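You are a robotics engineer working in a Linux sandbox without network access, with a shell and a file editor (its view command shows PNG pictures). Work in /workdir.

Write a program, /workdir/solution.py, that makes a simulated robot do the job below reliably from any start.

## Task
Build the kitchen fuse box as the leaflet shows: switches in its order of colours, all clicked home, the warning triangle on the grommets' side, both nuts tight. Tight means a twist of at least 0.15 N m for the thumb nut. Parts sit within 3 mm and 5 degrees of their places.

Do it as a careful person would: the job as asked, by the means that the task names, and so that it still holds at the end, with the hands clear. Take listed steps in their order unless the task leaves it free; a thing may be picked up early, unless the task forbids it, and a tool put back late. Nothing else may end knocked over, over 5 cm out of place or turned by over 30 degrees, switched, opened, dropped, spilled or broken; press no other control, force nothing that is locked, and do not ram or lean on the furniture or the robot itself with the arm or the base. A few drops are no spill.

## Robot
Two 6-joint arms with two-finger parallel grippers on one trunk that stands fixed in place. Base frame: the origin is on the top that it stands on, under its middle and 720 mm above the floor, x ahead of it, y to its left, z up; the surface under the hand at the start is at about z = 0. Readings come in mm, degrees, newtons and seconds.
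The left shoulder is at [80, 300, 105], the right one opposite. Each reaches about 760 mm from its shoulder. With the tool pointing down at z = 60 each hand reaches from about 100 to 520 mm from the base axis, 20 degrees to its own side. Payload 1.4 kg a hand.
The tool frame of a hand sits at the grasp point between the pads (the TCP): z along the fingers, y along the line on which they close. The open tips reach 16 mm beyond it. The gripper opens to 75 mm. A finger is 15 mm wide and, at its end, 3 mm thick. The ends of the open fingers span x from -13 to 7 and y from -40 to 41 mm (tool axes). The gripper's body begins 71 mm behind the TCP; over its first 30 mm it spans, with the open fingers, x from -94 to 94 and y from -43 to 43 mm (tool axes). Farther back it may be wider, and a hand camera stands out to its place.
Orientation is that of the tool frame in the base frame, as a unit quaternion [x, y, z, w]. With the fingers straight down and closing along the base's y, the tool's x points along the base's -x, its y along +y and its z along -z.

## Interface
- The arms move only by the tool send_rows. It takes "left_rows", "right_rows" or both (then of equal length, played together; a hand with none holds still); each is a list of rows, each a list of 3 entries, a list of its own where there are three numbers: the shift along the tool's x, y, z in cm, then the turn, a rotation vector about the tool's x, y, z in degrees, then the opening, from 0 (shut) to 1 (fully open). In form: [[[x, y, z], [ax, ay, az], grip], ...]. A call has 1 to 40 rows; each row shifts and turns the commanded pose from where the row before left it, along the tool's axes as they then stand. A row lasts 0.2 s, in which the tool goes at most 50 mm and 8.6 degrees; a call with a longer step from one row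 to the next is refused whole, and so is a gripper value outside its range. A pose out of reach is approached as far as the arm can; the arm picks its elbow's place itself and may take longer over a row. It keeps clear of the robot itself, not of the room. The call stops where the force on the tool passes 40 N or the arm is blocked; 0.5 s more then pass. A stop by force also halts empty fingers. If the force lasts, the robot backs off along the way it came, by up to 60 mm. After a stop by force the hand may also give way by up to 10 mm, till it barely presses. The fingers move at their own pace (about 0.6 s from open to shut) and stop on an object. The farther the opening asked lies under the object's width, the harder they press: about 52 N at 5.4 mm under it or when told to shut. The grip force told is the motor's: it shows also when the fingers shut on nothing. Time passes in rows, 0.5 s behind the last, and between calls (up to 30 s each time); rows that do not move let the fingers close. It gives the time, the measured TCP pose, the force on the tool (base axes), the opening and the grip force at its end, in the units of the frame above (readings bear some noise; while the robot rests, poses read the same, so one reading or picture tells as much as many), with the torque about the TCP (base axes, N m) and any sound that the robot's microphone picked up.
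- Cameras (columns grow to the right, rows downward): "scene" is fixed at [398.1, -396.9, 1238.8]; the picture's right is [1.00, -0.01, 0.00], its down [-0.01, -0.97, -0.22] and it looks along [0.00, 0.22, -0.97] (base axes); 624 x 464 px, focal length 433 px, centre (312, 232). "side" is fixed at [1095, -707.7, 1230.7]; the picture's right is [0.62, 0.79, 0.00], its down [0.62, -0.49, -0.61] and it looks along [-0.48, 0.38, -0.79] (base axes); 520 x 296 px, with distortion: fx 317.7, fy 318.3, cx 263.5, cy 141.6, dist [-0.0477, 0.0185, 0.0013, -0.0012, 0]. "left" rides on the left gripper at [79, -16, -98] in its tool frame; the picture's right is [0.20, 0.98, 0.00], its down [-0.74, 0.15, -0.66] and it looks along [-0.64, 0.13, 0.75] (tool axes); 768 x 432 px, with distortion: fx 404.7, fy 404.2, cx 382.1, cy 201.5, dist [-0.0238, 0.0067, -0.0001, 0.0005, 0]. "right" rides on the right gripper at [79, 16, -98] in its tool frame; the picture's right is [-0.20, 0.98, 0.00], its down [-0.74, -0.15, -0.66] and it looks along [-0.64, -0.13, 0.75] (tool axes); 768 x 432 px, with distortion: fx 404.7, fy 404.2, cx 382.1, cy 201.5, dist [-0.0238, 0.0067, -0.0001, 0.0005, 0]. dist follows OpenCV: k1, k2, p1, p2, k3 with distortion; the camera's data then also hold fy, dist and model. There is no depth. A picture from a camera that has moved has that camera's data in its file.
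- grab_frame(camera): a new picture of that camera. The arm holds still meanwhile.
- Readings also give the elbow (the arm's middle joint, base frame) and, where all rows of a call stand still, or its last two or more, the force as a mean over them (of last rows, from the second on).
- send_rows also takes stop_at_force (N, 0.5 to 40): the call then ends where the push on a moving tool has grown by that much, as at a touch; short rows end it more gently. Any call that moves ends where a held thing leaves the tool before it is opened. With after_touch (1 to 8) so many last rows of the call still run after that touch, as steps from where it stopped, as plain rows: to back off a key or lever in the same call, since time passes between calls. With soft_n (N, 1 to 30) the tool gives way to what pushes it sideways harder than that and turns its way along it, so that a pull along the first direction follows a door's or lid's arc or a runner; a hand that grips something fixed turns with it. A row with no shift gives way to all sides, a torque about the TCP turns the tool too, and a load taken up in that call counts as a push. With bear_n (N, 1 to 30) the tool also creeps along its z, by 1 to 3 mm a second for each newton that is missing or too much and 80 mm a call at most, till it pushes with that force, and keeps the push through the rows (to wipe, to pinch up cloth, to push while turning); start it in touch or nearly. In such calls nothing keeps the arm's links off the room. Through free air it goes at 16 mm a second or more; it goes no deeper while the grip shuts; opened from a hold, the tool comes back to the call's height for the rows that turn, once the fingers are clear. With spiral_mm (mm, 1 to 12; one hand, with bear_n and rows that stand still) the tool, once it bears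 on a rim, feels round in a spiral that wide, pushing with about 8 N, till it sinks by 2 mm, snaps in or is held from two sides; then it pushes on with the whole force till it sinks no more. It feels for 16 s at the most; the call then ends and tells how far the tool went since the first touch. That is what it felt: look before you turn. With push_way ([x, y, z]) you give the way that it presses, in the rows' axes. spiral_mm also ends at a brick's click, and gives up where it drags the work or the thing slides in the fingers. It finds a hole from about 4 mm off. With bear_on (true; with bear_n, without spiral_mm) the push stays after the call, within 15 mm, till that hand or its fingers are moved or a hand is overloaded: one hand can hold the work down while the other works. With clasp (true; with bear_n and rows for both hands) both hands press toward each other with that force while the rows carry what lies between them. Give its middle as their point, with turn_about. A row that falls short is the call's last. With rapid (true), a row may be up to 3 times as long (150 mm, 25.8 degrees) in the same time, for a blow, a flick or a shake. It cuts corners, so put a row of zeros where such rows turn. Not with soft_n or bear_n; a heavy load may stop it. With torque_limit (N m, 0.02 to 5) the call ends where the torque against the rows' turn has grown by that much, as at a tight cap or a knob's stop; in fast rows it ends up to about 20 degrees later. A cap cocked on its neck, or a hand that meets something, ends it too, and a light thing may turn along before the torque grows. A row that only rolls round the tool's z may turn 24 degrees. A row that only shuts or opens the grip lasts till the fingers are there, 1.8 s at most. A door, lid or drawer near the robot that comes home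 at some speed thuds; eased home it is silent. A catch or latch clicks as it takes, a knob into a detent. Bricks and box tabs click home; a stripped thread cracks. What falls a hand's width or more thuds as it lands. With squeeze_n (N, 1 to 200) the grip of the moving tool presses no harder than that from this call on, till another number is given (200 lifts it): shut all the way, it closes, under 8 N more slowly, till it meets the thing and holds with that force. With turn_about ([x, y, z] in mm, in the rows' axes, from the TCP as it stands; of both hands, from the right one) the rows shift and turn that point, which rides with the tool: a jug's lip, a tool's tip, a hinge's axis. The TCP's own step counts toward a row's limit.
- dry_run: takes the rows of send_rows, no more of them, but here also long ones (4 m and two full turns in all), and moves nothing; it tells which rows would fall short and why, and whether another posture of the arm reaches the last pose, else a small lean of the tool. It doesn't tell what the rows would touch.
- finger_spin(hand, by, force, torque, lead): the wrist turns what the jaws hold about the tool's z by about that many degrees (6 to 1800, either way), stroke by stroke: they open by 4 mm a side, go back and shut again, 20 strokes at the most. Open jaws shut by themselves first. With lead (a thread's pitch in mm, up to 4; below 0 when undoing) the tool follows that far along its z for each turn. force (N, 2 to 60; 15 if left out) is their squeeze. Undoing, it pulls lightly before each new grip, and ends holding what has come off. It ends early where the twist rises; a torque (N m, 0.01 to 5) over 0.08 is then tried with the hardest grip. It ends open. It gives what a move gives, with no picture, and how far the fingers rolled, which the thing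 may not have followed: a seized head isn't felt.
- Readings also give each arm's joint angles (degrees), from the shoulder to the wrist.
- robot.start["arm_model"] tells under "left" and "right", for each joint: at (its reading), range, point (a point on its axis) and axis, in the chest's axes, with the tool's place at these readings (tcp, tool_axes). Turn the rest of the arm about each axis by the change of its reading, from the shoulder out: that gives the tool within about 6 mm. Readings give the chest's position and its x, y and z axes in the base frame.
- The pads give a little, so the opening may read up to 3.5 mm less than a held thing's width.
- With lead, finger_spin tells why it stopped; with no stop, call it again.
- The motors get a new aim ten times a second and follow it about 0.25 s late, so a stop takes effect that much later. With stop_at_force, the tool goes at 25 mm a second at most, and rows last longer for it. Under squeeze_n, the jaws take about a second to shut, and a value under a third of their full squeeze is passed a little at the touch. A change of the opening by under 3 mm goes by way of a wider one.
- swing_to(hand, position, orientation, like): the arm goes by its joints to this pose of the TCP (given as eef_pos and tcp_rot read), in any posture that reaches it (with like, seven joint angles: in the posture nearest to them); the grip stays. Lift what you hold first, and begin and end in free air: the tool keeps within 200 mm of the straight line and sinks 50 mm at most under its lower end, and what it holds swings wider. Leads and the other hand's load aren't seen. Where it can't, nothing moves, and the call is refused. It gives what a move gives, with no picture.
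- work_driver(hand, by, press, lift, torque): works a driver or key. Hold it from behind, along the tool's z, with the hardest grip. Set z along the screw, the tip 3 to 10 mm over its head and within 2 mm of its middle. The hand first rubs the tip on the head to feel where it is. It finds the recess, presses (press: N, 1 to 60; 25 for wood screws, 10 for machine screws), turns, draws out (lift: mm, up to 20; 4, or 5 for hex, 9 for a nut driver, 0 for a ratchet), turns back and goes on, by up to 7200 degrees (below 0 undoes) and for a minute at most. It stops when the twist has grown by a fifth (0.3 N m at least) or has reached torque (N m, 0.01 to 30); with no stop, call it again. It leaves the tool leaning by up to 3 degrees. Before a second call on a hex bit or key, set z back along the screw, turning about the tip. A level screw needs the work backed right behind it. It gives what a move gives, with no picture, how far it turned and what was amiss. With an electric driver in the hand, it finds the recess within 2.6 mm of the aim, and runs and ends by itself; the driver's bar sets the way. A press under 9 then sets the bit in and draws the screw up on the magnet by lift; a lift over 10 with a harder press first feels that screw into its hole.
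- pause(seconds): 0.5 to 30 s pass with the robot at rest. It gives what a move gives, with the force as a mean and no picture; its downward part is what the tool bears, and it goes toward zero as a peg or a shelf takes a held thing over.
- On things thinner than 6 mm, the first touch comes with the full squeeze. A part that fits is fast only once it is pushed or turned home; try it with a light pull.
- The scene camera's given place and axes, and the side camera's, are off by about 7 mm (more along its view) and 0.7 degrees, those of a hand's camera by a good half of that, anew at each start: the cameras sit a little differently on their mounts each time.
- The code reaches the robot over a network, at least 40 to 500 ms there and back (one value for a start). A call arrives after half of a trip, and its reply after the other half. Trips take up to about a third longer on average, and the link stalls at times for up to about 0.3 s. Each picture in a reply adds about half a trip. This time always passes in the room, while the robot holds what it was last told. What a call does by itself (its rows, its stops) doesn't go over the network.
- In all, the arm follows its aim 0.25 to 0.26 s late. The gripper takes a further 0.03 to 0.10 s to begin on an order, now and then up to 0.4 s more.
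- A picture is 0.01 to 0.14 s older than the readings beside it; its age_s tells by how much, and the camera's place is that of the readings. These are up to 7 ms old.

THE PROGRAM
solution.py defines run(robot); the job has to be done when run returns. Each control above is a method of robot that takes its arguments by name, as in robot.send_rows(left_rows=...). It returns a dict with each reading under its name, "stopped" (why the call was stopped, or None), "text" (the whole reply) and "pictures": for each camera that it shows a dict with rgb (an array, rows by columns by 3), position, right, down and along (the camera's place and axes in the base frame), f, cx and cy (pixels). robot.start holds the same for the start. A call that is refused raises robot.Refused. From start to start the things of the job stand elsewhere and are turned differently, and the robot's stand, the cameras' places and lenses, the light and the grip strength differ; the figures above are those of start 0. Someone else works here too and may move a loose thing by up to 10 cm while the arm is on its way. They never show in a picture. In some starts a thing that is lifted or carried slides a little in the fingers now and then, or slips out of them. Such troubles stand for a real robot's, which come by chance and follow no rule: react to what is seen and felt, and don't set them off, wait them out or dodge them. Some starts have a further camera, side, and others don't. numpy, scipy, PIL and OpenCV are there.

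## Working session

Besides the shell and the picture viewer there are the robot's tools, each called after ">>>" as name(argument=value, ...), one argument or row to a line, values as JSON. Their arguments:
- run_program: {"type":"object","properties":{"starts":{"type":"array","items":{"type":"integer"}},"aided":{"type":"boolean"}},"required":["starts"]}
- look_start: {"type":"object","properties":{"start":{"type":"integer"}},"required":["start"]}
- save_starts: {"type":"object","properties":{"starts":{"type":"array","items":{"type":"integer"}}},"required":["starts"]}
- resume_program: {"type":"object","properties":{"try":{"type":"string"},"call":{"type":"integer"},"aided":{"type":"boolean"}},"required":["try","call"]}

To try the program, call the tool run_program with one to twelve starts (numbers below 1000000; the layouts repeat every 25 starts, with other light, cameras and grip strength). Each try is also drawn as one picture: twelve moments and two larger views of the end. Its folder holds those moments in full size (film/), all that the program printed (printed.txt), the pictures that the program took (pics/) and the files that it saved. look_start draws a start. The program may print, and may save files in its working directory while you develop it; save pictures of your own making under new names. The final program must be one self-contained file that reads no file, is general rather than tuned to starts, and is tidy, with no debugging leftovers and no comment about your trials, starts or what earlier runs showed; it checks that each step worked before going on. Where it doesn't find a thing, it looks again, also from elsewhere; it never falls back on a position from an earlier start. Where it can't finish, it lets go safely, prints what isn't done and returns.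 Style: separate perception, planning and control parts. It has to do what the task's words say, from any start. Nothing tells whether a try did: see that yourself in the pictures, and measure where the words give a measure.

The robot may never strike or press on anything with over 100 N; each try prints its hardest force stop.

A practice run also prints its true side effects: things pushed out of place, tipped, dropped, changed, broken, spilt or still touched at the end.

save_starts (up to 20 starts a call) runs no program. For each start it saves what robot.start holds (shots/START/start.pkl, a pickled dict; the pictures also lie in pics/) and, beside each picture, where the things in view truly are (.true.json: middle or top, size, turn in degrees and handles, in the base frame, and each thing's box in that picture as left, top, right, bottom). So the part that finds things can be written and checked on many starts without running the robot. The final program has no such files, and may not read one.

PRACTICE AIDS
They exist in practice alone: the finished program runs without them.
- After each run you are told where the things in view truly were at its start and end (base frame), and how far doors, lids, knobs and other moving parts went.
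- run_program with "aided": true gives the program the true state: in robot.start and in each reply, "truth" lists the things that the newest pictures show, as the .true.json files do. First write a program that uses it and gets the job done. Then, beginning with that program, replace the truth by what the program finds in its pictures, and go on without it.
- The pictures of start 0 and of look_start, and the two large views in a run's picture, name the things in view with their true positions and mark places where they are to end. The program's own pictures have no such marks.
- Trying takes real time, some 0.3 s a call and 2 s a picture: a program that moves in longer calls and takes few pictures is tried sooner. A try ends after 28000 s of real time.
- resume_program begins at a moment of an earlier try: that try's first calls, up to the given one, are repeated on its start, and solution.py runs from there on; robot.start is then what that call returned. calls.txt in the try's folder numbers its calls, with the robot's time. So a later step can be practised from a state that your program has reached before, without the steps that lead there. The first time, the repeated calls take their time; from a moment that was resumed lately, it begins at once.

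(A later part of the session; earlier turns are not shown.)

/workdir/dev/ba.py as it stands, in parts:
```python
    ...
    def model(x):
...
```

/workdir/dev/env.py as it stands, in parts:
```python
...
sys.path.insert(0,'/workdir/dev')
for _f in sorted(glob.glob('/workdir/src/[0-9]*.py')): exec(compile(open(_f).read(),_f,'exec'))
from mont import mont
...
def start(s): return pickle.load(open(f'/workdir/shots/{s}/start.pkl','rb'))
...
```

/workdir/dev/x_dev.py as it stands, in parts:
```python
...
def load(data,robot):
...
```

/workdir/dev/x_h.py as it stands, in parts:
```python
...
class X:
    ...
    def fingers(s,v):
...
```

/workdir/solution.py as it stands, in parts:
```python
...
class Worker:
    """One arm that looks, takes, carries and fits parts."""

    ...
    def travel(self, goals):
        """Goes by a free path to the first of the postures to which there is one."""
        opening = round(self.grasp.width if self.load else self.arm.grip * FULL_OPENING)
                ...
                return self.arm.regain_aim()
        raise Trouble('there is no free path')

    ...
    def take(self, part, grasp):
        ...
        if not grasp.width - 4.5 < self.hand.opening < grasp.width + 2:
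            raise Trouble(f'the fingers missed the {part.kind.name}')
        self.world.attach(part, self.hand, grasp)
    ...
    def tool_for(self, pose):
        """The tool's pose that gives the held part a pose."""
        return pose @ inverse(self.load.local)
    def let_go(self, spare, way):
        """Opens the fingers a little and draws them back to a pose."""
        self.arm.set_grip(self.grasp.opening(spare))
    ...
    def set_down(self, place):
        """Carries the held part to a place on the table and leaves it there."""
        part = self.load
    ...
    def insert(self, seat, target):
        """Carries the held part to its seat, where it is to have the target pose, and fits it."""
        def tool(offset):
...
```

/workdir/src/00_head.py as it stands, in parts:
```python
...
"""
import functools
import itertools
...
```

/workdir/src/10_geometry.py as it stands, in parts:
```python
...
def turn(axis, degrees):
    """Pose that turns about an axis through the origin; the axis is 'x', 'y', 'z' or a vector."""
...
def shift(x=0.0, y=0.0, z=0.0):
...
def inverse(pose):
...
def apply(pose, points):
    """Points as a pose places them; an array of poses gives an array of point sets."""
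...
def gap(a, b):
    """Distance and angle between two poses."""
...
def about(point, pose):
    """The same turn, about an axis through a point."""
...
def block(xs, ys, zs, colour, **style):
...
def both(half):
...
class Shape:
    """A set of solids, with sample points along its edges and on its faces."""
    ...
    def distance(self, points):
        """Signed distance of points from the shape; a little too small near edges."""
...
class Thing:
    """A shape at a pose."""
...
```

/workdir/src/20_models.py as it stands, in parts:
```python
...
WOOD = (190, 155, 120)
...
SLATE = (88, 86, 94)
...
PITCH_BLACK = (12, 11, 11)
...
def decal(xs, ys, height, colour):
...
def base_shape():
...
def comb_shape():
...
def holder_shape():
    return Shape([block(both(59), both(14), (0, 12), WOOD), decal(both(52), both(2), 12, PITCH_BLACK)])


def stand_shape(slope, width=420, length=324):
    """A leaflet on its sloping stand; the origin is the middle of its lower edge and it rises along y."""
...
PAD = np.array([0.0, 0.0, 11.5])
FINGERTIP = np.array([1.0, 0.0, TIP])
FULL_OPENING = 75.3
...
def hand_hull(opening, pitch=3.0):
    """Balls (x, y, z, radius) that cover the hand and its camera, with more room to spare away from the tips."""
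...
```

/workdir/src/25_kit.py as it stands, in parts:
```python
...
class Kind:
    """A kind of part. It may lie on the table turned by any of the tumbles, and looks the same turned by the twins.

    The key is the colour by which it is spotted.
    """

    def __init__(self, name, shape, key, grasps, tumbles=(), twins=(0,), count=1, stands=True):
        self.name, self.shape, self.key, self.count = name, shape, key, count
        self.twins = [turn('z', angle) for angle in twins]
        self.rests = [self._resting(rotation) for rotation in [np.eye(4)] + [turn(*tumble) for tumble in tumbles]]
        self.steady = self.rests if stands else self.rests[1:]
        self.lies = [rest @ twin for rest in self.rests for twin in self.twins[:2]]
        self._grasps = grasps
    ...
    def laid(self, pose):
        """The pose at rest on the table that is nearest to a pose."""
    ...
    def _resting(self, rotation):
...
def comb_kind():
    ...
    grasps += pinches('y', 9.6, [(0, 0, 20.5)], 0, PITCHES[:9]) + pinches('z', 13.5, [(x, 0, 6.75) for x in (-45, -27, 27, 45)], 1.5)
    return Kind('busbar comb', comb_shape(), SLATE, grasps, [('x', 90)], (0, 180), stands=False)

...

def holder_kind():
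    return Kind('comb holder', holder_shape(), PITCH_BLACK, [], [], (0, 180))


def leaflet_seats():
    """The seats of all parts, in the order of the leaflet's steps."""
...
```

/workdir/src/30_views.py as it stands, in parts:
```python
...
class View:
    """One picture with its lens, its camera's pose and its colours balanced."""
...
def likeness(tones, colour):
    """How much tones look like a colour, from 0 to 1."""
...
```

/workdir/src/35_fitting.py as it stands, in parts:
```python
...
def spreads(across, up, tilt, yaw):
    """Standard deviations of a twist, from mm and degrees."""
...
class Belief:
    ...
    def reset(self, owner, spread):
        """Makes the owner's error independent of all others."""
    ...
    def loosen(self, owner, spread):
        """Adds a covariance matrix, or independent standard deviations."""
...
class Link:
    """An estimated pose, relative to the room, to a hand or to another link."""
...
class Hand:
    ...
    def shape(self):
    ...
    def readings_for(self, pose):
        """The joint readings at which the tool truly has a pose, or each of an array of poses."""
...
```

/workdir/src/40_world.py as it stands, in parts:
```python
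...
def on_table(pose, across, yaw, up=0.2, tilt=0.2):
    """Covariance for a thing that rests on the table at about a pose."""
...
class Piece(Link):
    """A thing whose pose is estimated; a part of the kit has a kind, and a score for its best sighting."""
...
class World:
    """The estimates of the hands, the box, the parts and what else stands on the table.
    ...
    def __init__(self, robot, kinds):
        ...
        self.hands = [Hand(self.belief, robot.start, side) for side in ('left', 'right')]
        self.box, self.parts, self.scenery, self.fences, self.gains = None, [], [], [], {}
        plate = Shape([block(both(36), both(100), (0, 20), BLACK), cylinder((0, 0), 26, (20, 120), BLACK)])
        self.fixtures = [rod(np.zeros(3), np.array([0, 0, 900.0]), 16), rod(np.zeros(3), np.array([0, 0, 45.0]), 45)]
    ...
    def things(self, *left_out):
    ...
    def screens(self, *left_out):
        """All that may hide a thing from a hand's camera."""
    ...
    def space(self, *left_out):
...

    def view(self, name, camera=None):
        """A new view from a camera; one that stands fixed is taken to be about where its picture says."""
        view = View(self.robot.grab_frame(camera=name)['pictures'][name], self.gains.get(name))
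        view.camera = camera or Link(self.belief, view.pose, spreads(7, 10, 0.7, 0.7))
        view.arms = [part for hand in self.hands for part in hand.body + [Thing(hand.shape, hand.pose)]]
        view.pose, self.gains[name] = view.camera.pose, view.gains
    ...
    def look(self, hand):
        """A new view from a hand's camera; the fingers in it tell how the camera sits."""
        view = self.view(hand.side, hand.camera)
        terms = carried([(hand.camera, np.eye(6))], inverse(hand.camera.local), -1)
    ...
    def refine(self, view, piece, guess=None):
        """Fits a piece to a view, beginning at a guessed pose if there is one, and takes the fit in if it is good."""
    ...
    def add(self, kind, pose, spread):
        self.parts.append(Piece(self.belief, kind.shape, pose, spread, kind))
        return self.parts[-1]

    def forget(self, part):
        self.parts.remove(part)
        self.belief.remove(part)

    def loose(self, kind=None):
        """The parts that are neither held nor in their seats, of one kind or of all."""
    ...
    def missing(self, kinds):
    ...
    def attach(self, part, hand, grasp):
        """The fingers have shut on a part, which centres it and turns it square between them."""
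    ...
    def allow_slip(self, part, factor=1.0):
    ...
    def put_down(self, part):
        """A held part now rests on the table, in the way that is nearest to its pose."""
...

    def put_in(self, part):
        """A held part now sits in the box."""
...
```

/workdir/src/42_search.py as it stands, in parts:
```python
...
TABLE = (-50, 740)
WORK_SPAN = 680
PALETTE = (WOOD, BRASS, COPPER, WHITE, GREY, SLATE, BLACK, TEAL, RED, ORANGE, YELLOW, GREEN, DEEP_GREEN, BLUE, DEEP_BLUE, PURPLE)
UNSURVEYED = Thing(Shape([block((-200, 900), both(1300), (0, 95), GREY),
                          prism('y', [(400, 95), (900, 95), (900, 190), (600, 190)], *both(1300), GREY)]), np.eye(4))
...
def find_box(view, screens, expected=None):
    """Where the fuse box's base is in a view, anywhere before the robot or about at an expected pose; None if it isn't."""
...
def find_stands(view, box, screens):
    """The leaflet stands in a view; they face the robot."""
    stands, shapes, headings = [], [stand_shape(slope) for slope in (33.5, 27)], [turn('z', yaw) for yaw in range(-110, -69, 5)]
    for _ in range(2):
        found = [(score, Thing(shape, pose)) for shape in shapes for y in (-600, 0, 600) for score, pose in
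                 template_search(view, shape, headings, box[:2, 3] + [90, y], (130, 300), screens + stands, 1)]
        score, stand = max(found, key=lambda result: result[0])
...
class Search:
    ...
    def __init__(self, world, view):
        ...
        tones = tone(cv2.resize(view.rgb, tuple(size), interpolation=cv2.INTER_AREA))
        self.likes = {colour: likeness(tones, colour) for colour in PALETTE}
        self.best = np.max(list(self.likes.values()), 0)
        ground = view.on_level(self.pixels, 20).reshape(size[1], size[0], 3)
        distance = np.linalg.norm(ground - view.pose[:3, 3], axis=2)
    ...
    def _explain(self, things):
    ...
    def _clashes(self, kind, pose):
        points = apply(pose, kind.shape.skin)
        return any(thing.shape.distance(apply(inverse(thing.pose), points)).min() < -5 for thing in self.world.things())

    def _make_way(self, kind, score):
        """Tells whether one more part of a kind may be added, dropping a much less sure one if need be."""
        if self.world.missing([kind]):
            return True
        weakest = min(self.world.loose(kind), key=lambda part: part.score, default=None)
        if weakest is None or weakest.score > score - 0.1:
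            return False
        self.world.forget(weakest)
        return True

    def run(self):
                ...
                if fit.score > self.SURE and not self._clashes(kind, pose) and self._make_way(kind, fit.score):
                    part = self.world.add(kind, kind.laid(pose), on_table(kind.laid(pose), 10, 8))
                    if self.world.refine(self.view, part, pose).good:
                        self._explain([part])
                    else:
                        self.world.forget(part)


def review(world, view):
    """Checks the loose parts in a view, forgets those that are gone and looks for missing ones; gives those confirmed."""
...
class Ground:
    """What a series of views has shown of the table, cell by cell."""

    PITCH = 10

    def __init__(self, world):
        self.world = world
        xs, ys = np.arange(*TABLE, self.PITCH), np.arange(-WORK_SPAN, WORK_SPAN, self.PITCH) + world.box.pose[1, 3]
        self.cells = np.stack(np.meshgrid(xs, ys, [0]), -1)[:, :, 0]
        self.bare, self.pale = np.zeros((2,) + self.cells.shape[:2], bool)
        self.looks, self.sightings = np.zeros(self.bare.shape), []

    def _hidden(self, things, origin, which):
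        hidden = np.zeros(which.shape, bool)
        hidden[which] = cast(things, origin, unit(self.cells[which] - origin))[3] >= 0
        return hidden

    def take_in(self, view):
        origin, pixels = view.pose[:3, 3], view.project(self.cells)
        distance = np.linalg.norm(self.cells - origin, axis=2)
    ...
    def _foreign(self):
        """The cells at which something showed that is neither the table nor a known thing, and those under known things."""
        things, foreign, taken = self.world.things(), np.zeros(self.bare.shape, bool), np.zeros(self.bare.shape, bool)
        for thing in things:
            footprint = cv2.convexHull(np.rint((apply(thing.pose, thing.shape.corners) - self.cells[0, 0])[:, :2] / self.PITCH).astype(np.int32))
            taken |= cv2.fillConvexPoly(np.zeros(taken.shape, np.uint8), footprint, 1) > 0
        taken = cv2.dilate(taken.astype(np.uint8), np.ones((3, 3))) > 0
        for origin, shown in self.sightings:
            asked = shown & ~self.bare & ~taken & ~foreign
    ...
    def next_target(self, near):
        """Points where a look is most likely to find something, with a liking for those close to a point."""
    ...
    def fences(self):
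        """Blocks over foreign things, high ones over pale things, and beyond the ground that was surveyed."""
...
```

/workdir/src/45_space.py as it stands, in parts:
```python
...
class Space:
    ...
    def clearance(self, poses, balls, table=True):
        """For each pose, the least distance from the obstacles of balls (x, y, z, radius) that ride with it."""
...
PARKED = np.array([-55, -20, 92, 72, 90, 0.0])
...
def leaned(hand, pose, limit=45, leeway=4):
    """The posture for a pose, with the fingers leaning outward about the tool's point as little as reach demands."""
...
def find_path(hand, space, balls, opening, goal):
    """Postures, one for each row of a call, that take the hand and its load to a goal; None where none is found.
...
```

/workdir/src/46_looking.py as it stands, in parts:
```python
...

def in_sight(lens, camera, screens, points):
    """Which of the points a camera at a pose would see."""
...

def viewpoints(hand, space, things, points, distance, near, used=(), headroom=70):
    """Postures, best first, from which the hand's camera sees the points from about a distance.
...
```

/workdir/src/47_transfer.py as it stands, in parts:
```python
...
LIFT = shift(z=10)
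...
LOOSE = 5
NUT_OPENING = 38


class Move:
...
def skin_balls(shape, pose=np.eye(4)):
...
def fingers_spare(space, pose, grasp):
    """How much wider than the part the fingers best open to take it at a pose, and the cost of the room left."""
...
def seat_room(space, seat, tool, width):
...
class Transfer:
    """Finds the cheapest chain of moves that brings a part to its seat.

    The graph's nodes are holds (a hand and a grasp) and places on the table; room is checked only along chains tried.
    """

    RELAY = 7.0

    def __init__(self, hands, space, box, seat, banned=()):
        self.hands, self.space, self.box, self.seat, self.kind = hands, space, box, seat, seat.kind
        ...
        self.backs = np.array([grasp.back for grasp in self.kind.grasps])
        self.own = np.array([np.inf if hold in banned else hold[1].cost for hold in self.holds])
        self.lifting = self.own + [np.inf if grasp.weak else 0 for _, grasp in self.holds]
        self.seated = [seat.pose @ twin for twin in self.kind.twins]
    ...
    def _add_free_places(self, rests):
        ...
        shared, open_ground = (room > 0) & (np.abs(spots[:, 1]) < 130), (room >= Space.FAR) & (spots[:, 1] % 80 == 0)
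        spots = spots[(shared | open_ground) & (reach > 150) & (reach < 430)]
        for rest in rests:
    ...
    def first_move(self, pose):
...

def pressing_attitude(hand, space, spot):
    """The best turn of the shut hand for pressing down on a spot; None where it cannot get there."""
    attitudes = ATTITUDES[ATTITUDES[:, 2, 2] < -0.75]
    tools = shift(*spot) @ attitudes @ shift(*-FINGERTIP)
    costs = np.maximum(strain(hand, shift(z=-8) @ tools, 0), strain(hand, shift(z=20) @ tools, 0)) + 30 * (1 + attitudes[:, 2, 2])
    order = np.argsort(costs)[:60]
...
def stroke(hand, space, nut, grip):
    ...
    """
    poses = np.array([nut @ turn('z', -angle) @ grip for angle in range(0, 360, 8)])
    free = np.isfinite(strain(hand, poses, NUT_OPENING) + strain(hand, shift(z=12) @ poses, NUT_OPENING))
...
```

View /workdir/view/a.png

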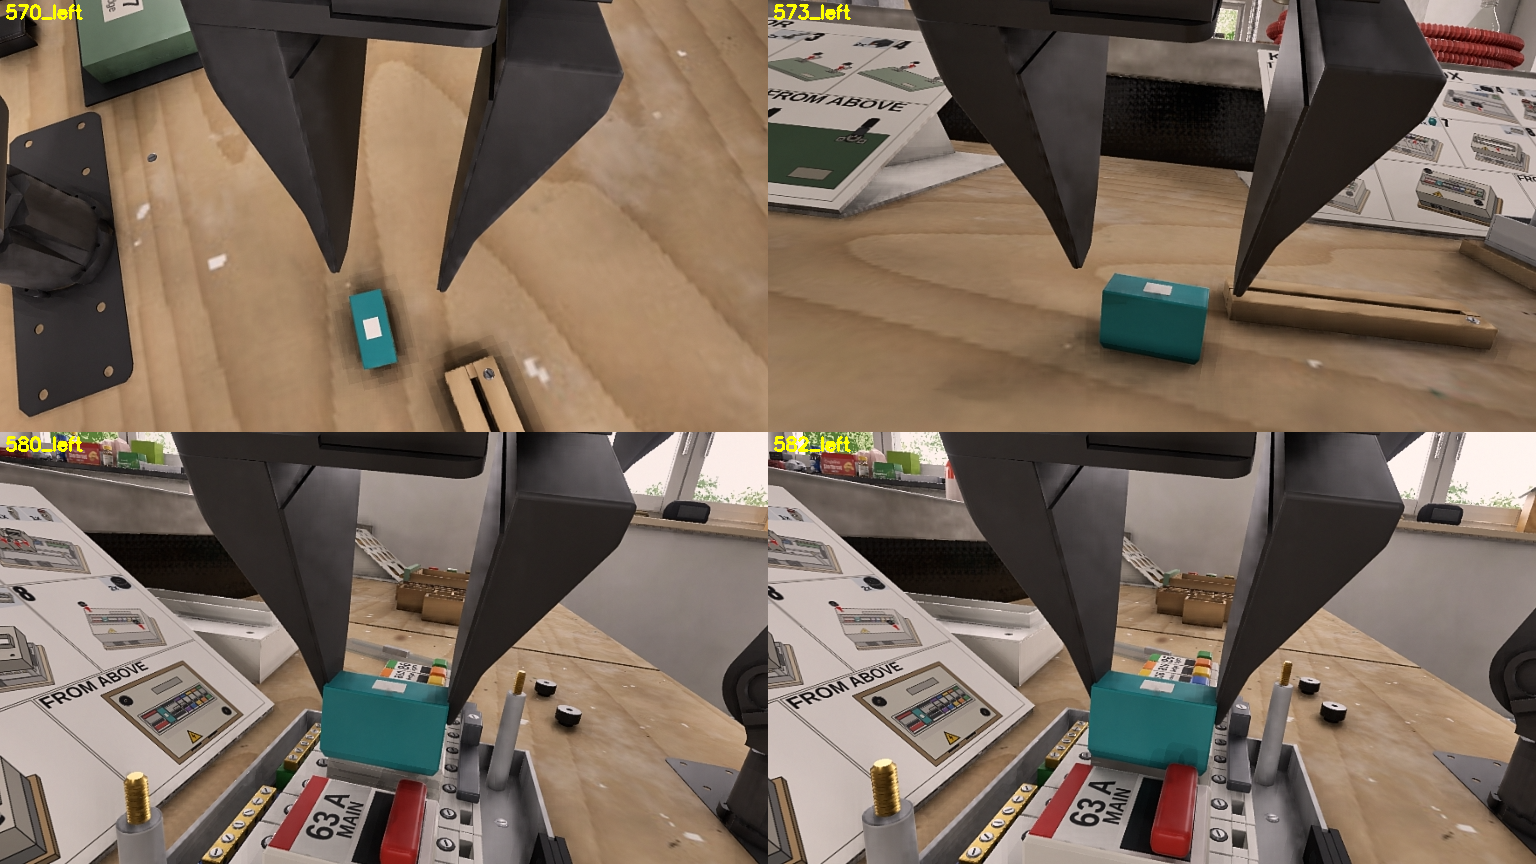

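```bash
cd /workdir; cp -r src /tmp/src_before_refactor2; python3 - <<'E'
import re
def sub(f,a,b,n=1):
    s=open('src/'+f).read(); assert s.count(a)>=1,(f,a); open('src/'+f,'w').write(s.replace(a,b) if n==0 else s.replace(a,b,n))
# models
sub('20_models.py','''    return Shape([block(both(59), both(14), (0, 12), WOOD), decal(both(52), both(2), 12, PITCH_BLACK)])''',
'''    cheeks = [block(both(59), (side * 2, side * 14), (0, 12), WOOD) for side in (-1, 1)]
    return Shape(cheeks + [block((side * 52, side * 59), both(2), (0, 12), WOOD) for side in (-1, 1)] + [decal(both(52), both(2), 11.9, PITCH_BLACK)])''')
sub('20_models.py','''def stand_shape(slope, width=420, length=324):''','''def stand_shape(slope=33.5, width=420, length=324):''')
# kit
sub('25_kit.py','''    The key is the colour by which it is spotted.
    """

    def __init__(self, name, shape, key, grasps, tumbles=(), twins=(0,), count=1, stands=True):
        self.name, self.shape, self.key, self.count = name, shape, key, count
        self.twins = [turn('z', angle) for angle in twins]
        self.rests = [self._resting(rotation) for rotation in [np.eye(4)] + [turn(*tumble) for tumble in tumbles]]
        self.steady = self.rests if stands else self.rests[1:]
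''','''    The key is the colour by which it is spotted. A kind with a holder stands upright only in that.
    """

    def __init__(self, name, shape, key, grasps, tumbles=(), twins=(0,), count=1, holder=None):
        self.name, self.shape, self.key, self.count, self.holder = name, shape, key, count, holder
        self.twins = [turn('z', angle) for angle in twins]
        self.rests = [shift(z=3 if holder else 0) @ self._resting(np.eye(4))] + [self._resting(turn(*tumble)) for tumble in tumbles]
        self.steady = self.rests[1:] if holder else self.rests
''')
sub('25_kit.py','''    return Kind('busbar comb', comb_shape(), SLATE, grasps, [('x', 90)], (0, 180), stands=False)''',
'''    holder = Kind('comb holder', holder_shape(), PITCH_BLACK, [], [], (0, 180))
    return Kind('busbar comb', comb_shape(), SLATE, grasps, [('x', 90)], (0, 180), holder=holder)''')
sub('25_kit.py','''def holder_kind():
    return Kind('comb holder', holder_shape(), PITCH_BLACK, [], [], (0, 180))


''','')
# world
sub('40_world.py','''        self.box, self.parts, self.scenery, self.fences, self.gains = None, [], [], [], {}
''','''        self.cameras, self.gains = {hand.side: hand.camera for hand in self.hands}, {}
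        self.box, self.parts, self.scenery, self.fences, self.lost_at = None, [], [], [], np.array([300.0, 0, 0])
''')
sub('40_world.py','''    def view(self, name, camera=None):
        """A new view from a camera; one that stands fixed is taken to be about where its picture says."""
        view = View(self.robot.grab_frame(camera=name)['pictures'][name], self.gains.get(name))
        view.camera = camera or Link(self.belief, view.pose, spreads(7, 10, 0.7, 0.7))
''','''    def view(self, name):
        """A new view from a camera; one that stands fixed is at first taken to be about where its picture says."""
        view = View(self.robot.grab_frame(camera=name)['pictures'][name], self.gains.get(name))
        if name not in self.cameras:
            self.cameras[name] = Link(self.belief, view.pose, spreads(7, 10, 0.7, 0.7))
        view.camera = self.cameras[name]
''')
sub('40_world.py','''self.view(hand.side, hand.camera)''','''self.view(hand.side)''')
sub('40_world.py','''        self.parts.append(Piece(self.belief, kind.shape, pose, spread, kind))
        return self.parts[-1]

    def forget(self, part):
''','''        self.parts.append(Piece(self.belief, kind.shape, pose, spread, kind))
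        return self.parts[-1]

    def forget(self, part):
        self.lost_at = part.middle
''')
sub('40_world.py','''    def put_in(self, part):''','''    def take_out(self, part):
        """A part in the box is no longer counted as sitting in its seat."""
        part.local, part.parent = part.pose, None
        self.belief.reset(part, spreads(2, 2, 3, 3))

    def put_in(self, part):''')
# search
sub('42_search.py','''    stands, shapes, headings = [], [stand_shape(slope) for slope in (33.5, 27)], [turn('z', yaw) for yaw in range(-110, -69, 5)]
    for _ in range(2):
        found = [(score, Thing(shape, pose)) for shape in shapes for y in (-600, 0, 600) for score, pose in
''','''    stands, shape, headings = [], stand_shape(), [turn('z', yaw) for yaw in range(-110, -69, 5)]
    for _ in range(2):
        found = [(score, Thing(shape, pose)) for y in (-600, 0, 600) for score, pose in
''')
sub('42_search.py','''        self.likes = {colour: likeness(tones, colour) for colour in PALETTE}
        self.best = np.max(list(self.likes.values()), 0)
''','''        self.likes = {colour: likeness(tones, colour) for colour in PALETTE + (PITCH_BLACK,)}
        self.best = np.max([self.likes[colour] for colour in PALETTE], 0)
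''')
sub('42_search.py','''        return any(thing.shape.distance(apply(inverse(thing.pose), points)).min() < -5 for thing in self.world.things())
''','''        return any(thing.shape.distance(apply(inverse(thing.pose), points)).min() < -5 for thing in self.world.things())

    def _add(self, kind, pose):
        part = self.world.add(kind, kind.laid(pose), on_table(kind.laid(pose), 10, 8))
        if not self.world.refine(self.view, part, pose).good:
            return self.world.forget(part)
        self._explain([part])
        if kind.holder and part.pose[2, 2] > 0.9 and self.world.missing([kind.holder]):
            place = kind.holder.laid(part.pose)
            self.world.add(kind.holder, place, on_table(place, 3, 3))
''')
sub('42_search.py','''                    part = self.world.add(kind, kind.laid(pose), on_table(kind.laid(pose), 10, 8))
                    if self.world.refine(self.view, part, pose).good:
                        self._explain([part])
                    else:
                        self.world.forget(part)
''','''                    self._add(kind, pose)
''')
sub('42_search.py','''    """What a series of views has shown of the table, cell by cell."""

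    PITCH = 10

    def __init__(self, world):
        self.world = world
        xs, ys = np.arange(*TABLE, self.PITCH), np.arange(-WORK_SPAN, WORK_SPAN, self.PITCH) + world.box.pose[1, 3]
        self.cells = np.stack(np.meshgrid(xs, ys, [0]), -1)[:, :, 0]
        self.bare, self.pale = np.zeros((2,) + self.cells.shape[:2], bool)
        self.looks, self.sightings = np.zeros(self.bare.shape), []
''','''    """What a series of views has shown of the table, cell by cell."""

    PITCH = 10

    def __init__(self, world):
        self.world = world
        xs, ys = np.arange(*TABLE, self.PITCH), np.arange(-WORK_SPAN, WORK_SPAN, self.PITCH) + world.box.pose[1, 3]
        self.cells = np.stack(np.meshgrid(xs, ys, [0]), -1)[:, :, 0]
        self.bare, self.pale = np.zeros((2,) + self.cells.shape[:2], bool)
        self.looks, self.sightings = 2.0 * self._under([fence for fence in world.fences if fence is not UNSURVEYED]), []

    def _under(self, things):
        covered = np.zeros(self.bare.shape, np.uint8)
        for thing in things:
            corners = (apply(thing.pose, thing.shape.corners) - self.cells[0, 0])[:, :2] / self.PITCH
            cv2.fillConvexPoly(covered, cv2.convexHull(np.rint(corners).astype(np.int32)), 1)
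        return cv2.dilate(covered, np.ones((3, 3))) > 0
''')
sub('42_search.py','''        things, foreign, taken = self.world.things(), np.zeros(self.bare.shape, bool), np.zeros(self.bare.shape, bool)
        for thing in things:
            footprint = cv2.convexHull(np.rint((apply(thing.pose, thing.shape.corners) - self.cells[0, 0])[:, :2] / self.PITCH).astype(np.int32))
            taken |= cv2.fillConvexPoly(np.zeros(taken.shape, np.uint8), footprint, 1) > 0
        taken = cv2.dilate(taken.astype(np.uint8), np.ones((3, 3))) > 0
''','''        things = self.world.things()
        foreign, taken = np.zeros(self.bare.shape, bool), self._under(things)
''')
sub('46_looking.py','headroom=70','headroom=85')
# transfer
sub('47_transfer.py','''    def __init__(self, hands, space, box, seat, banned=()):''','''    def __init__(self, hands, space, box, seat, failed=()):''')
sub('47_transfer.py','''        self.own = np.array([np.inf if hold in banned else hold[1].cost for hold in self.holds])
''','''        self.own = np.array([grasp.cost + sum(2 + (move.grasp is grasp) for move in failed if move.hand is hand and gap(move.grasp.pose, grasp.pose)[1] < 25)
                             for hand, grasp in self.holds])
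''')
sub('47_transfer.py','''    The graph's nodes are holds (a hand and a grasp) and places on the table; room is checked only along chains tried.
''','''    The graph's nodes are holds (a hand and a grasp) and places on the table; room is checked only along chains tried.
    Holds like those of moves that have failed cost more.
''')
sub('47_transfer.py','''        spots = spots[(shared | open_ground) & (reach > 150) & (reach < 430)]''','''        spots = spots[(shared | open_ground) & (reach > 150) & (reach < 430) & (np.abs(spots[:, 1] - self.box[1, 3]) < 520)]''')
s=open('src/47_transfer.py').read().replace('''hold)]



def pressing''','''hold)]


def pressing''')
s+='''

def turning_hold(hands, space, kind, nut):
    """The hand and the grasp with the longest and most upright strokes on a nut at a pose."""
    holds = [(hand, grasp) for hand in hands for grasp in kind.grasps if grasp.pose[1, 1] > 0.999]
    return max(holds, key=lambda hold: len(stroke(hold[0], space, nut, hold[1].pose)) / (1 + (hold[1].slant / 20) ** 2))
'''
open('src/47_transfer.py','w').write(s)
E
cat > src/60_skills.py <<'E'

# ======================================================================================================
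# Control: skills of one hand
# ======================================================================================================


class Worker:
    """One arm that looks, takes, carries and fits parts."""

    PROBES = ((0, 0), (0, 0), (0.8, 0.6), (-0.8, -0.6), (0.6, -0.9), (-0.6, 0.9))
    RUNNING_SQUEEZE = 15
    RUNNING_TWIST = 0.11
    TIGHT_TWIST = 0.22

    def __init__(self, world, hand):
        self.world, self.hand, self.arm = world, hand, Arm(world.robot, hand)
        self.load, self.grasp = None, None

    # Going and looking

    def travel(self, goals):
        """Goes by a free path to the first of the postures to which there is one."""
        opening = round(self.grasp.width if self.load else self.arm.grip * FULL_OPENING)
        balls = hand_hull(opening, 6)
        if self.load:
            balls = np.vstack([balls, skin_balls(self.load.shape, self.load.local)])
        for goal in [goal for goal in goals if goal is not None][:3]:
            path = find_path(self.hand, self.world.space(self.load), balls, opening, goal)
            if path is not None:
                self.arm.follow(path)
                return self.arm.regain_aim()
        raise Trouble('there is no free path')

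    def park(self):
        goals = [PARKED + [more, 0, 0, 0, 0, 0] for more in (0, 15, -15)]
        if min(np.abs(goal - self.hand.joints).max() for goal in goals) > 5:
            self.travel(goals)

    def face(self, points, distance, near=None, used=()):
        """Goes to where the camera sees some points well, close to a posture and off the places used."""
        near = self.hand.joints if near is None else near
        self.travel(viewpoints(self.hand, self.world.space(), self.world.things(), points, distance, near, used))

    def look(self):
        view = self.world.look(self.hand)
        self.world.refine(view, self.world.box)
        return view

    def calibrate(self):
        """Learns the joints' offsets from views of the box from three sides."""
        box, used, seen = self.world.box, [], 0
        for _ in range(7):
            self.face(upper_points(box), 300, used=used)
            view = self.world.look(self.hand)
            used.append(view.pose[:3, 3])
            guess = find_box(view, self.world.screens(box), box.pose)
            seen += guess is not None and self.world.refine(view, box, guess).good
            if seen == 3:
                return
        raise Trouble(f'the {self.hand.side} hand does not see the box')

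    def check_loose(self, part):
        """Makes sure that a loose part is about where it is thought to be, and checks on its neighbours."""
        self.world.belief.loosen(part, on_table(part.pose, 1.5, 2))
        if part not in review(self.world, self.look()):
            raise Trouble(f'the {part.kind.name} is not seen where it was')

    def watch(self):
        """Looks at the held part and what lies round it; tells whether the part is seen in the fingers."""
        view = self.look()
        for factor in (1, 4):
            self.world.allow_slip(self.load, factor)
            if self.world.refine(view, self.load).good:
                return True
        return False

    def inspect(self, seat):
        """Looks at a part in the box; gives the twist by which it is off its seat, or None if it is not seen there."""
        part, used = seat.part, []
        if seat.home:
            part.local = shift(*-seat.miss(part.local)[:3]) @ part.local
        for doubt in (1.5, 3, 5):
            self.world.belief.reset(part, spreads(doubt, doubt, doubt, doubt))
            self.face(upper_points(part), 220, used=used)
            view = self.look()
            if self.world.refine(view, part).good:
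                return seat.miss(part.local)
            used.append(view.pose[:3, 3])
        return None

    # Taking and leaving

    def holds(self, grasp):
        return max(grasp.width - 4.5, 1) < self.hand.opening < grasp.width + 2

    def take(self, part, grasp, failures=()):
        """Grips a loose part; it is looked at from other places than the failures'."""
        self.face(upper_points(part), 220, leaned(self.hand, part.pose @ grasp.pose @ grasp.back), failures)
        self.check_loose(part)
        spare, crowded = fingers_spare(self.world.space(part), part.pose, grasp)
        if np.isinf(crowded):
            raise Trouble(f'there is no room for the fingers at the {part.kind.name}')
        self.arm.grip = grasp.opening(spare) / FULL_OPENING
        self.travel([leaned(self.hand, part.pose @ grasp.pose @ grasp.back, 15)])
        self.check_loose(part)
        self.arm.settle(part.pose @ grasp.pose @ grasp.back, PAD, spreads(1.3, 4, 2, 2), 3)
        self.arm.straight(part.pose @ grasp.pose, 5)
        self.arm.settle(part.pose @ grasp.pose, PAD, spreads(0.9, 1, 1.2, 1.5), 4)
        self.arm.set_grip(0)
        if not self.holds(grasp):
            self.arm.set_grip(grasp.opening(spare))
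            self.arm.straight(self.hand.pose @ grasp.back, learn=False)
            self.world.belief.loosen(part, on_table(part.pose, 4, 8))
            raise Trouble(f'the fingers missed the {part.kind.name}')
        self.world.attach(part, self.hand, grasp)
        self.load, self.grasp = part, grasp

    def tool_for(self, pose):
        """The tool's pose that gives the held part a pose."""
        return pose @ inverse(self.load.local)

    def lift(self):
        """Raises the held part straight up till it is free."""
        rises = np.array([shift(z=z) for z in range(10, 71, 10)])
        room = self.world.space(self.load).clearance(rises @ self.load.pose, skin_balls(self.load.shape))
        self.arm.straight(rises[np.argmax(room > 3)] @ self.hand.pose, learn=False)

    def let_go(self, opening, way):
        """Opens the fingers a little and draws them back to a pose."""
        self.arm.set_grip(opening)
        self.load = self.grasp = None
        self.arm.straight(way, learn=False)

    def leave(self):
        """Lets go of the held part, which rests on the table."""
        part, grasp = self.load, self.grasp
        self.world.put_down(part)
        self.let_go(grasp.opening(fingers_spare(self.world.space(part), part.pose, grasp)[0]), self.hand.pose @ grasp.back)

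    def set_down(self, place):
        """Carries the held part to a place on the table and leaves it there."""
        part = self.load
        self.lift()
        self.travel([leaned(self.hand, self.tool_for(shift(z=20) @ place), 15)])
        self.watch()
        self.arm.settle(self.tool_for(LIFT @ place), part.local[:3, 3], spreads(4, 3, 1, 3), 3)
        self.arm.straight(self.tool_for(shift(z=-1) @ place), 3, False)
        self.arm.push(self.tool_for(place), 3, apply(part.local, part.shape.middle))
        self.arm.relax()
        self.leave()

    def drag(self, place):
        """Slides the held part over the table to a place and leaves it there."""
        self.arm.straight(shift(z=1) @ self.tool_for(place), 5, False)
        self.leave()

    def recover(self):
        """Frees the hand after a trouble; gives the part, if any, that has left its fingers."""
        lost = None
        if self.arm.grip == 0:
            self.arm.set_grip(0)
            if self.load and not self.holds(self.grasp):
                lost, self.load, self.grasp = self.load, None, None
            if not self.load and self.hand.opening > 1:
                self.arm.set_grip(self.hand.opening + LOOSE)
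        if not self.load and self.world.space(lost).clearance(self.hand.pose[None], hand_hull(round(self.hand.opening)))[0] < 8:
            with contextlib.suppress(Trouble):
                self.arm.straight(shift(z=20) @ self.hand.pose, learn=False)
        return lost

    # Fitting

    def height(self, seat, part):
        """How far above its seat a part is thought to be."""
        return seat.miss(inverse(self.world.box.pose) @ part.pose)[2]

    def insert(self, seat, target):
        """Carries the held part to its seat, where it is to have the target pose, and fits it."""
        def tool(offset):
            return self.tool_for(self.world.box.pose @ offset @ target)

        def check():
            if not self.watch():
                raise Trouble(f'the {part.kind.name} is not seen in the fingers')
            if seat_room(self.world.space(part), seat, tool(np.eye(4)), self.grasp.width) < -1.5:
                raise Trouble(f'the {part.kind.name} has slid too far in the fingers')

        part = self.load
        if seat.way == 'screw':
            target = inverse(self.world.box.pose) @ self.nut_stroke(seat, inverse(part.local))[1] @ part.local
        self.lift()
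        self.travel([leaned(self.hand, tool(seat.entry[0]), 15)])
        check()
        for x, y in self.PROBES:
            probe = shift(x, y)
            self.arm.straight(tool(probe @ seat.entry[-1]), 4)
            check()
            self.arm.settle(tool(probe @ seat.entry[-1]), part.local[:3, 3], spreads(0.5, 1.5, 0.7, 0.7))
            self.arm.heard = ''
            if (self.start_thread if seat.way == 'screw' else self.drive)(seat, tool(probe)):
                self.world.put_in(part)
                seat.part = part
                return self.let_go(self.grasp.opening(LOOSE + 1), shift(z=18) @ self.hand.pose)
        self.arm.straight(tool(seat.entry[0]), 4, False)
        raise Trouble(f'the {part.kind.name} does not go in')

    def bear_down(self, seat, pose, point, height, forces):
        """Pushes ever harder toward a pose of the tool, till there is a click or the height shows that it is of no use."""
        with contextlib.suppress(Trouble):
            for force in forces:
                if 'snap' in self.arm.heard or (force > 8 and (height() > seat.catch or seat.way == 'slide' and height() < 0.8)):
                    break
                self.arm.push(shift(z=max(height(), 0) - 1) @ pose, force, point)
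        self.arm.relax()
        seat.home |= 'snap' in self.arm.heard

    def drive(self, seat, tool):
        """Lowers the held part into its seat and pushes it home; tells whether it went in."""
        self.arm.straight(tool, 2.5, False)
        self.bear_down(seat, tool, self.load.local[:3, 3], lambda: self.height(seat, self.load), (4, 8, 12, 16))
        return seat.home or self.watch() and self.height(seat, self.load) < seat.catch

    def press(self, seat, attitude):
        """Presses a part that is in its seat home, with the tips of the shut fingers."""
        def tool(height):
            return shift(*apply(seat.part.pose, seat.spot) + [0, 0, height]) @ attitude @ shift(*-FINGERTIP)

        self.arm.set_grip(0)
        self.travel([leaned(self.hand, tool(14), 15)])
        self.world.refine(self.look(), seat.part)
        self.arm.settle(tool(8), FINGERTIP, spreads(1, 2, 3, 4), 4)
        self.arm.heard = ''
        self.arm.straight(tool(0), 2.5, False)
        self.bear_down(seat, tool(-1), FINGERTIP, lambda: 1.0, (4, 8, 12, 17, 23))
        self.arm.straight(tool(20), learn=False)

    # Screwing

    def nut_stroke(self, seat, grip):
        """The tool's poses for a stroke on a nut at the height of its seat."""
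        poses = stroke(self.hand, self.world.space(self.load, seat.part), self.world.box.pose @ seat.pose, grip)
        if len(poses) < 5:
            raise Trouble('there is no room to turn the nut')
        return poses

    def start_thread(self, seat, tool):
        """Sets the held nut on its stud and gives it a first turn; tells whether a light pull finds it fast."""
        nut, point = self.load, self.load.local[:3, 3]
        self.arm.straight(shift(z=5) @ tool, 2.5, False)
        self.arm.push(shift(z=self.height(seat, nut) - 1) @ tool, 3, point)
        height = self.height(seat, nut)
        if height > seat.catch:
            return False
        poses = self.nut_stroke(seat, inverse(nut.local))
        self.arm.sweep(shift(z=height - 0.5) @ poses, 3, point, 0.5)
        before = self.hand.pose
        self.arm.push(shift(z=3) @ before, -4, point)
        fast = self.hand.pose[2, 3] - before[2, 3] < 3.5
        self.arm.push(before, 0, point)
        if not fast:
            self.turn_back(shift(z=height + 3) @ poses)
        return fast

    def turn_back(self, poses):
        """Goes to the first pose of a stroke, along it from the pose that is nearest."""
        nearest = int(np.argmin([gap(pose, self.hand.pose)[1] for pose in poses]))
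        self.arm.follow(self.hand.readings_for(poses[nearest::-1]), False)
        self.arm.regain_aim()

    def tighten(self, seat, grasp):
        """Runs a nut down stroke by stroke with a light grip; once it resists, turns it slowly with the hardest grip.

        It is tight when the twist has twice in a row grown past the limit.
        """
        nut, poses, firm = seat.part, self.nut_stroke(seat, grasp.pose), 0
        self.arm.grip = NUT_OPENING / FULL_OPENING
        self.travel([leaned(self.hand, shift(z=self.height(seat, nut) + 18) @ poses[0], 15)])
        for count in range(3200 // (STROKE_STEP * len(poses)) + 8):
            if firm or count % 3 == 0:
                self.world.belief.loosen(nut, np.r_[0.3, 0.3, 1.5, 0, 0, 0])
                if not self.world.refine(self.look(), nut).good:
                    raise Trouble('the nut is not seen on its stud')
                poses = self.nut_stroke(seat, grasp.pose)
            if firm == 3:
                seat.home = True
                return self.arm.straight(shift(z=22) @ self.hand.pose, learn=False)
            level = shift(z=max(self.height(seat, nut), 0)) @ poses
            self.arm.straight(level[0], 4, False)
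            self.arm.settle(level[0], PAD, spreads(1.8, 2, 3, 6), 2)
            self.arm.set_grip(0, 200 if firm else self.RUNNING_SQUEEZE)
            if firm:
                axis = apply(self.world.box.pose, seat.pose[:3, 3])
                creep = np.array([about(axis, turn('z', -angle)) @ level[0] for angle in range(1, 4 * STROKE_STEP)])
                firm = firm + 1 if self.arm.sweep(creep, 1, PAD, self.TIGHT_TWIST) else 0
            else:
                firm = int(self.arm.sweep(level, 1, PAD, self.RUNNING_TWIST))
            self.arm.set_grip(NUT_OPENING)
            self.turn_back(shift(z=2) @ level)
        raise Trouble('the nut does not get tight')
E
cat > src/70_job.py <<'E'

# ======================================================================================================
# The job
# ======================================================================================================


class Job:
    """Finds the box and the parts, then fills the seats in the leaflet's order."""

    PATIENCE = 14

    def __init__(self, robot):
        self.seats = leaflet_seats()
        self.kinds = list(dict.fromkeys(seat.kind for seat in self.seats))
        self.world = World(robot, self.kinds + [kind.holder for kind in self.kinds if kind.holder])
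        self.workers = {hand: Worker(self.world, hand) for hand in self.world.hands}
        self.active = self.workers[self.world.hands[0]]
        self.overhead = [name for name in ('scene', 'side') if name in robot.start['pictures']]
        self.done, self.failed, self.failed_views, self.presses = [], [], [], 0

    def worker(self, hand):
        """The worker for a hand, with the other arm out of its way."""
        if self.active.hand is not hand:
            self.active.park()
            self.active = self.workers[hand]
        return self.active

    def worker_near(self, point):
        """The worker whose arm stands nearer to a point, with some liking for the one at work."""
        return self.worker(min(self.workers, key=lambda hand: np.linalg.norm(hand.model.base - point) - 150 * (hand is self.active.hand)))

    # Finding things

    def overviews(self):
        """Views of the middle of the table: from the fixed cameras, then from each hand."""
        for name in self.overhead:
            yield self.world.view(name)
        for hand, y in itertools.product(self.workers, (0, 150, -150)):
            self.worker(hand).face(np.array([[330.0, y, 20]]), 400)
            yield self.world.look(hand)

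    def locate_box(self):
        for view in self.overviews():
            pose = find_box(view, view.arms + self.world.fixtures)
            if pose is not None:
                self.world.box = Piece(self.world.belief, base_shape(), pose, on_table(pose, 30, 5))
                return self.world.refine(view, self.world.box)
        raise Trouble('the box is not to be seen')

    def survey(self, kinds, looks):
        """Looks over the table till no part of the kinds is missing, or the looks are used up."""
        ground, near = Ground(self.world), self.world.lost_at
        ground.take_in(self.world.view('scene'))
        for _ in range(looks):
            if not self.world.missing(kinds):
                break
            points = ground.next_target(near)
            near = points.mean(0)
            try:
                self.worker_near(near).face(points, 320)
            except Trouble:
                self.active.recover()
            view = self.active.look()
            review(self.world, view)
            ground.take_in(view)
        return ground

    def prepare(self):
        self.world.fences = [UNSURVEYED]
        for worker in self.workers.values():
            worker.park()
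        self.locate_box()
        for hand in self.workers:
            self.worker(hand).calibrate()
        self.active.park()
        view = self.world.view('scene')
        self.world.refine(view, self.world.box)
        self.world.scenery = find_stands(view, self.world.box.pose, view.arms + self.world.things())
        self.world.fences = self.survey(self.kinds, 36).fences()

    # Bringing parts to their seats

    def transfer(self, part):
        seat = next(seat for seat in self.seats if seat.kind is part.kind and not seat.part)
        return Transfer(self.world.hands, self.world.space(part), self.world.box.pose, seat, [move for move in self.failed if move.grasp in part.kind.grasps])

    def way_clearing(self, part):
        """A neighbour without which a part could be taken, and the move that puts that neighbour aside."""
        others = [other for other in self.world.loose() if other is not part and other.kind.grasps]
        for other in sorted(others, key=lambda other: np.linalg.norm(other.middle - part.middle))[:4]:
            transfer = self.transfer(part)
            transfer.space = self.world.space(part, other)
            move = transfer.first_move(part.pose) and self.transfer(other).aside_move(other.pose, part.middle)
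            if move:
                return move, other
        raise Trouble(f'there is no way to take the {part.kind.name}')

    def next_move(self, seat):
        """The best move toward filling a seat, and the part that it is for."""
        if self.world.missing(self.kinds):
            self.survey(self.kinds, 5 if self.world.loose(seat.kind) else 20)
        parts = self.world.loose(seat.kind)
        if not parts:
            raise Trouble(f'the {seat.kind.name} is not to be found')
        options = [option for option in ((self.transfer(part).first_move(part.pose), part) for part in parts) if option[0]]
        return min(options, key=lambda option: option[0].cost) if options else self.way_clearing(parts[0])

    def bring(self, seat):
        """Makes one move with the part in hand, or else with the part that is to be taken next."""
        worker = self.active
        if worker.load:
            move = self.transfer(worker.load).onward_move(worker.hand, worker.grasp, False)
            if move is None:
                raise Trouble(f'there is no place to set the {worker.load.kind.name} down')
        else:
            move, part = self.next_move(seat)
            worker = self.worker(move.hand)
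        try:
            if not worker.load:
                worker.take(part, move.grasp, self.failed_views)
            if move.way == 'seat':
                worker.insert(seat, move.target)
            else:
                (worker.drag if move.way == 'drag' else worker.set_down)(move.target)
        except Trouble:
            self.failed.append(move)
            self.failed_views.append(worker.hand.camera.pose[:3, 3])
            raise

    def press(self, seat):
        spot = apply(seat.part.pose, seat.spot)
        for hand in sorted(self.workers, key=lambda hand: hand is not self.active.hand):
            attitude = pressing_attitude(hand, self.world.space(), spot)
            if attitude is not None:
                self.presses += 1
                return self.worker(hand).press(seat, attitude)
        raise Trouble(f'the {seat.kind.name} cannot be pressed on')

    def secure(self, seat):
        """Checks the part in a seat and presses or turns it home, or gives it up; tells whether it sits as it should."""
        part, miss = seat.part, self.active.inspect(seat)
        if miss is None and not seat.home:
            seat.part = None
            self.world.forget(part)
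            raise Trouble(f'the {seat.kind.name} is not seen in its seat')
        if seat.home:
            return True
        if np.linalg.norm(miss[:2]) > 3 or miss[2] > seat.catch + 1.5 or np.degrees(np.linalg.norm(miss[3:])) > 8 or self.presses > 2:
            seat.part, self.presses = None, 0
            self.world.take_out(part)
            raise Trouble(f'the {seat.kind.name} sits badly')
        if seat.way == 'screw':
            hand, grasp = turning_hold(self.world.hands, self.world.space(part), seat.kind, self.world.box.pose @ seat.pose)
            self.worker(hand).tighten(seat, grasp)
        elif miss[2] > 2 or seat.way == 'click' and self.presses < 2:
            self.press(seat)
        else:
            return True
        return False

    def recover(self, seat):
        """Frees the hand; a part that it has lost is looked for in its seat if it was close to that, or else on the table."""
        lost = self.active.recover()
        if lost and lost.kind is seat.kind and np.linalg.norm(seat.miss(inverse(self.world.box.pose) @ lost.pose)[:3]) < 15:
            self.world.put_in(lost)
            seat.part = lost
        elif lost:
            self.world.forget(lost)

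    def fill(self, seat):
        self.failed, self.failed_views, self.presses = [], [], 0
        for _ in range(self.PATIENCE):
            try:
                if not seat.part:
                    self.bring(seat)
                elif self.secure(seat):
                    return self.done.append(seat)
            except Trouble as trouble:
                print(f'Trying again, as {trouble}.')
                self.recover(seat)
        raise Trouble(f'the {seat.kind.name} could not be fitted')

    def finish(self):
        """Sets down what is still held, takes the hands clear and tells what is not done."""
        for _ in range(3):
            try:
                if self.active.load:
                    self.bring(None)
                self.active.park()
                break
            except Trouble:
                self.active.recover()
        undone = [seat.kind.name for seat in self.seats if seat not in self.done]
        print('Not done: ' + ', '.join(undone) + '.' if undone else 'The fuse box is built.')


def run(robot):
    job = Job(robot)
    try:
        job.prepare()
        for seat in job.seats:
            job.fill(seat)
    except Trouble as trouble:
        print(f'Stopped, as {trouble}.')
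    job.finish()
E
python3 - <<'E'
def sub(f,a,b,n=1):
    s=open('/workdir/src/'+f).read(); assert s.count(a)>=1,(f,a); open('/workdir/src/'+f,'w').write(s.replace(a,b) if n==0 else s.replace(a,b,n))
sub('00_head.py','import functools','import contextlib\nimport functools')
sub('47_transfer.py','NUT_OPENING = 38\n','NUT_OPENING = 38\nSTROKE_STEP = 8\n')
sub('47_transfer.py','for angle in range(0, 360, 8)]','for angle in range(0, 360, STROKE_STEP)]')
sub('46_looking.py','''def in_sight(''','''def upper_points(thing):
    """Some points on the upper half of a thing."""
    points = apply(thing.pose, thing.shape.skin)
    points = points[points[:, 2] >= np.median(points[:, 2])]
    return points[::len(points) // 40 + 1]


def in_sight(''')
E
```

```text
(no output)
```

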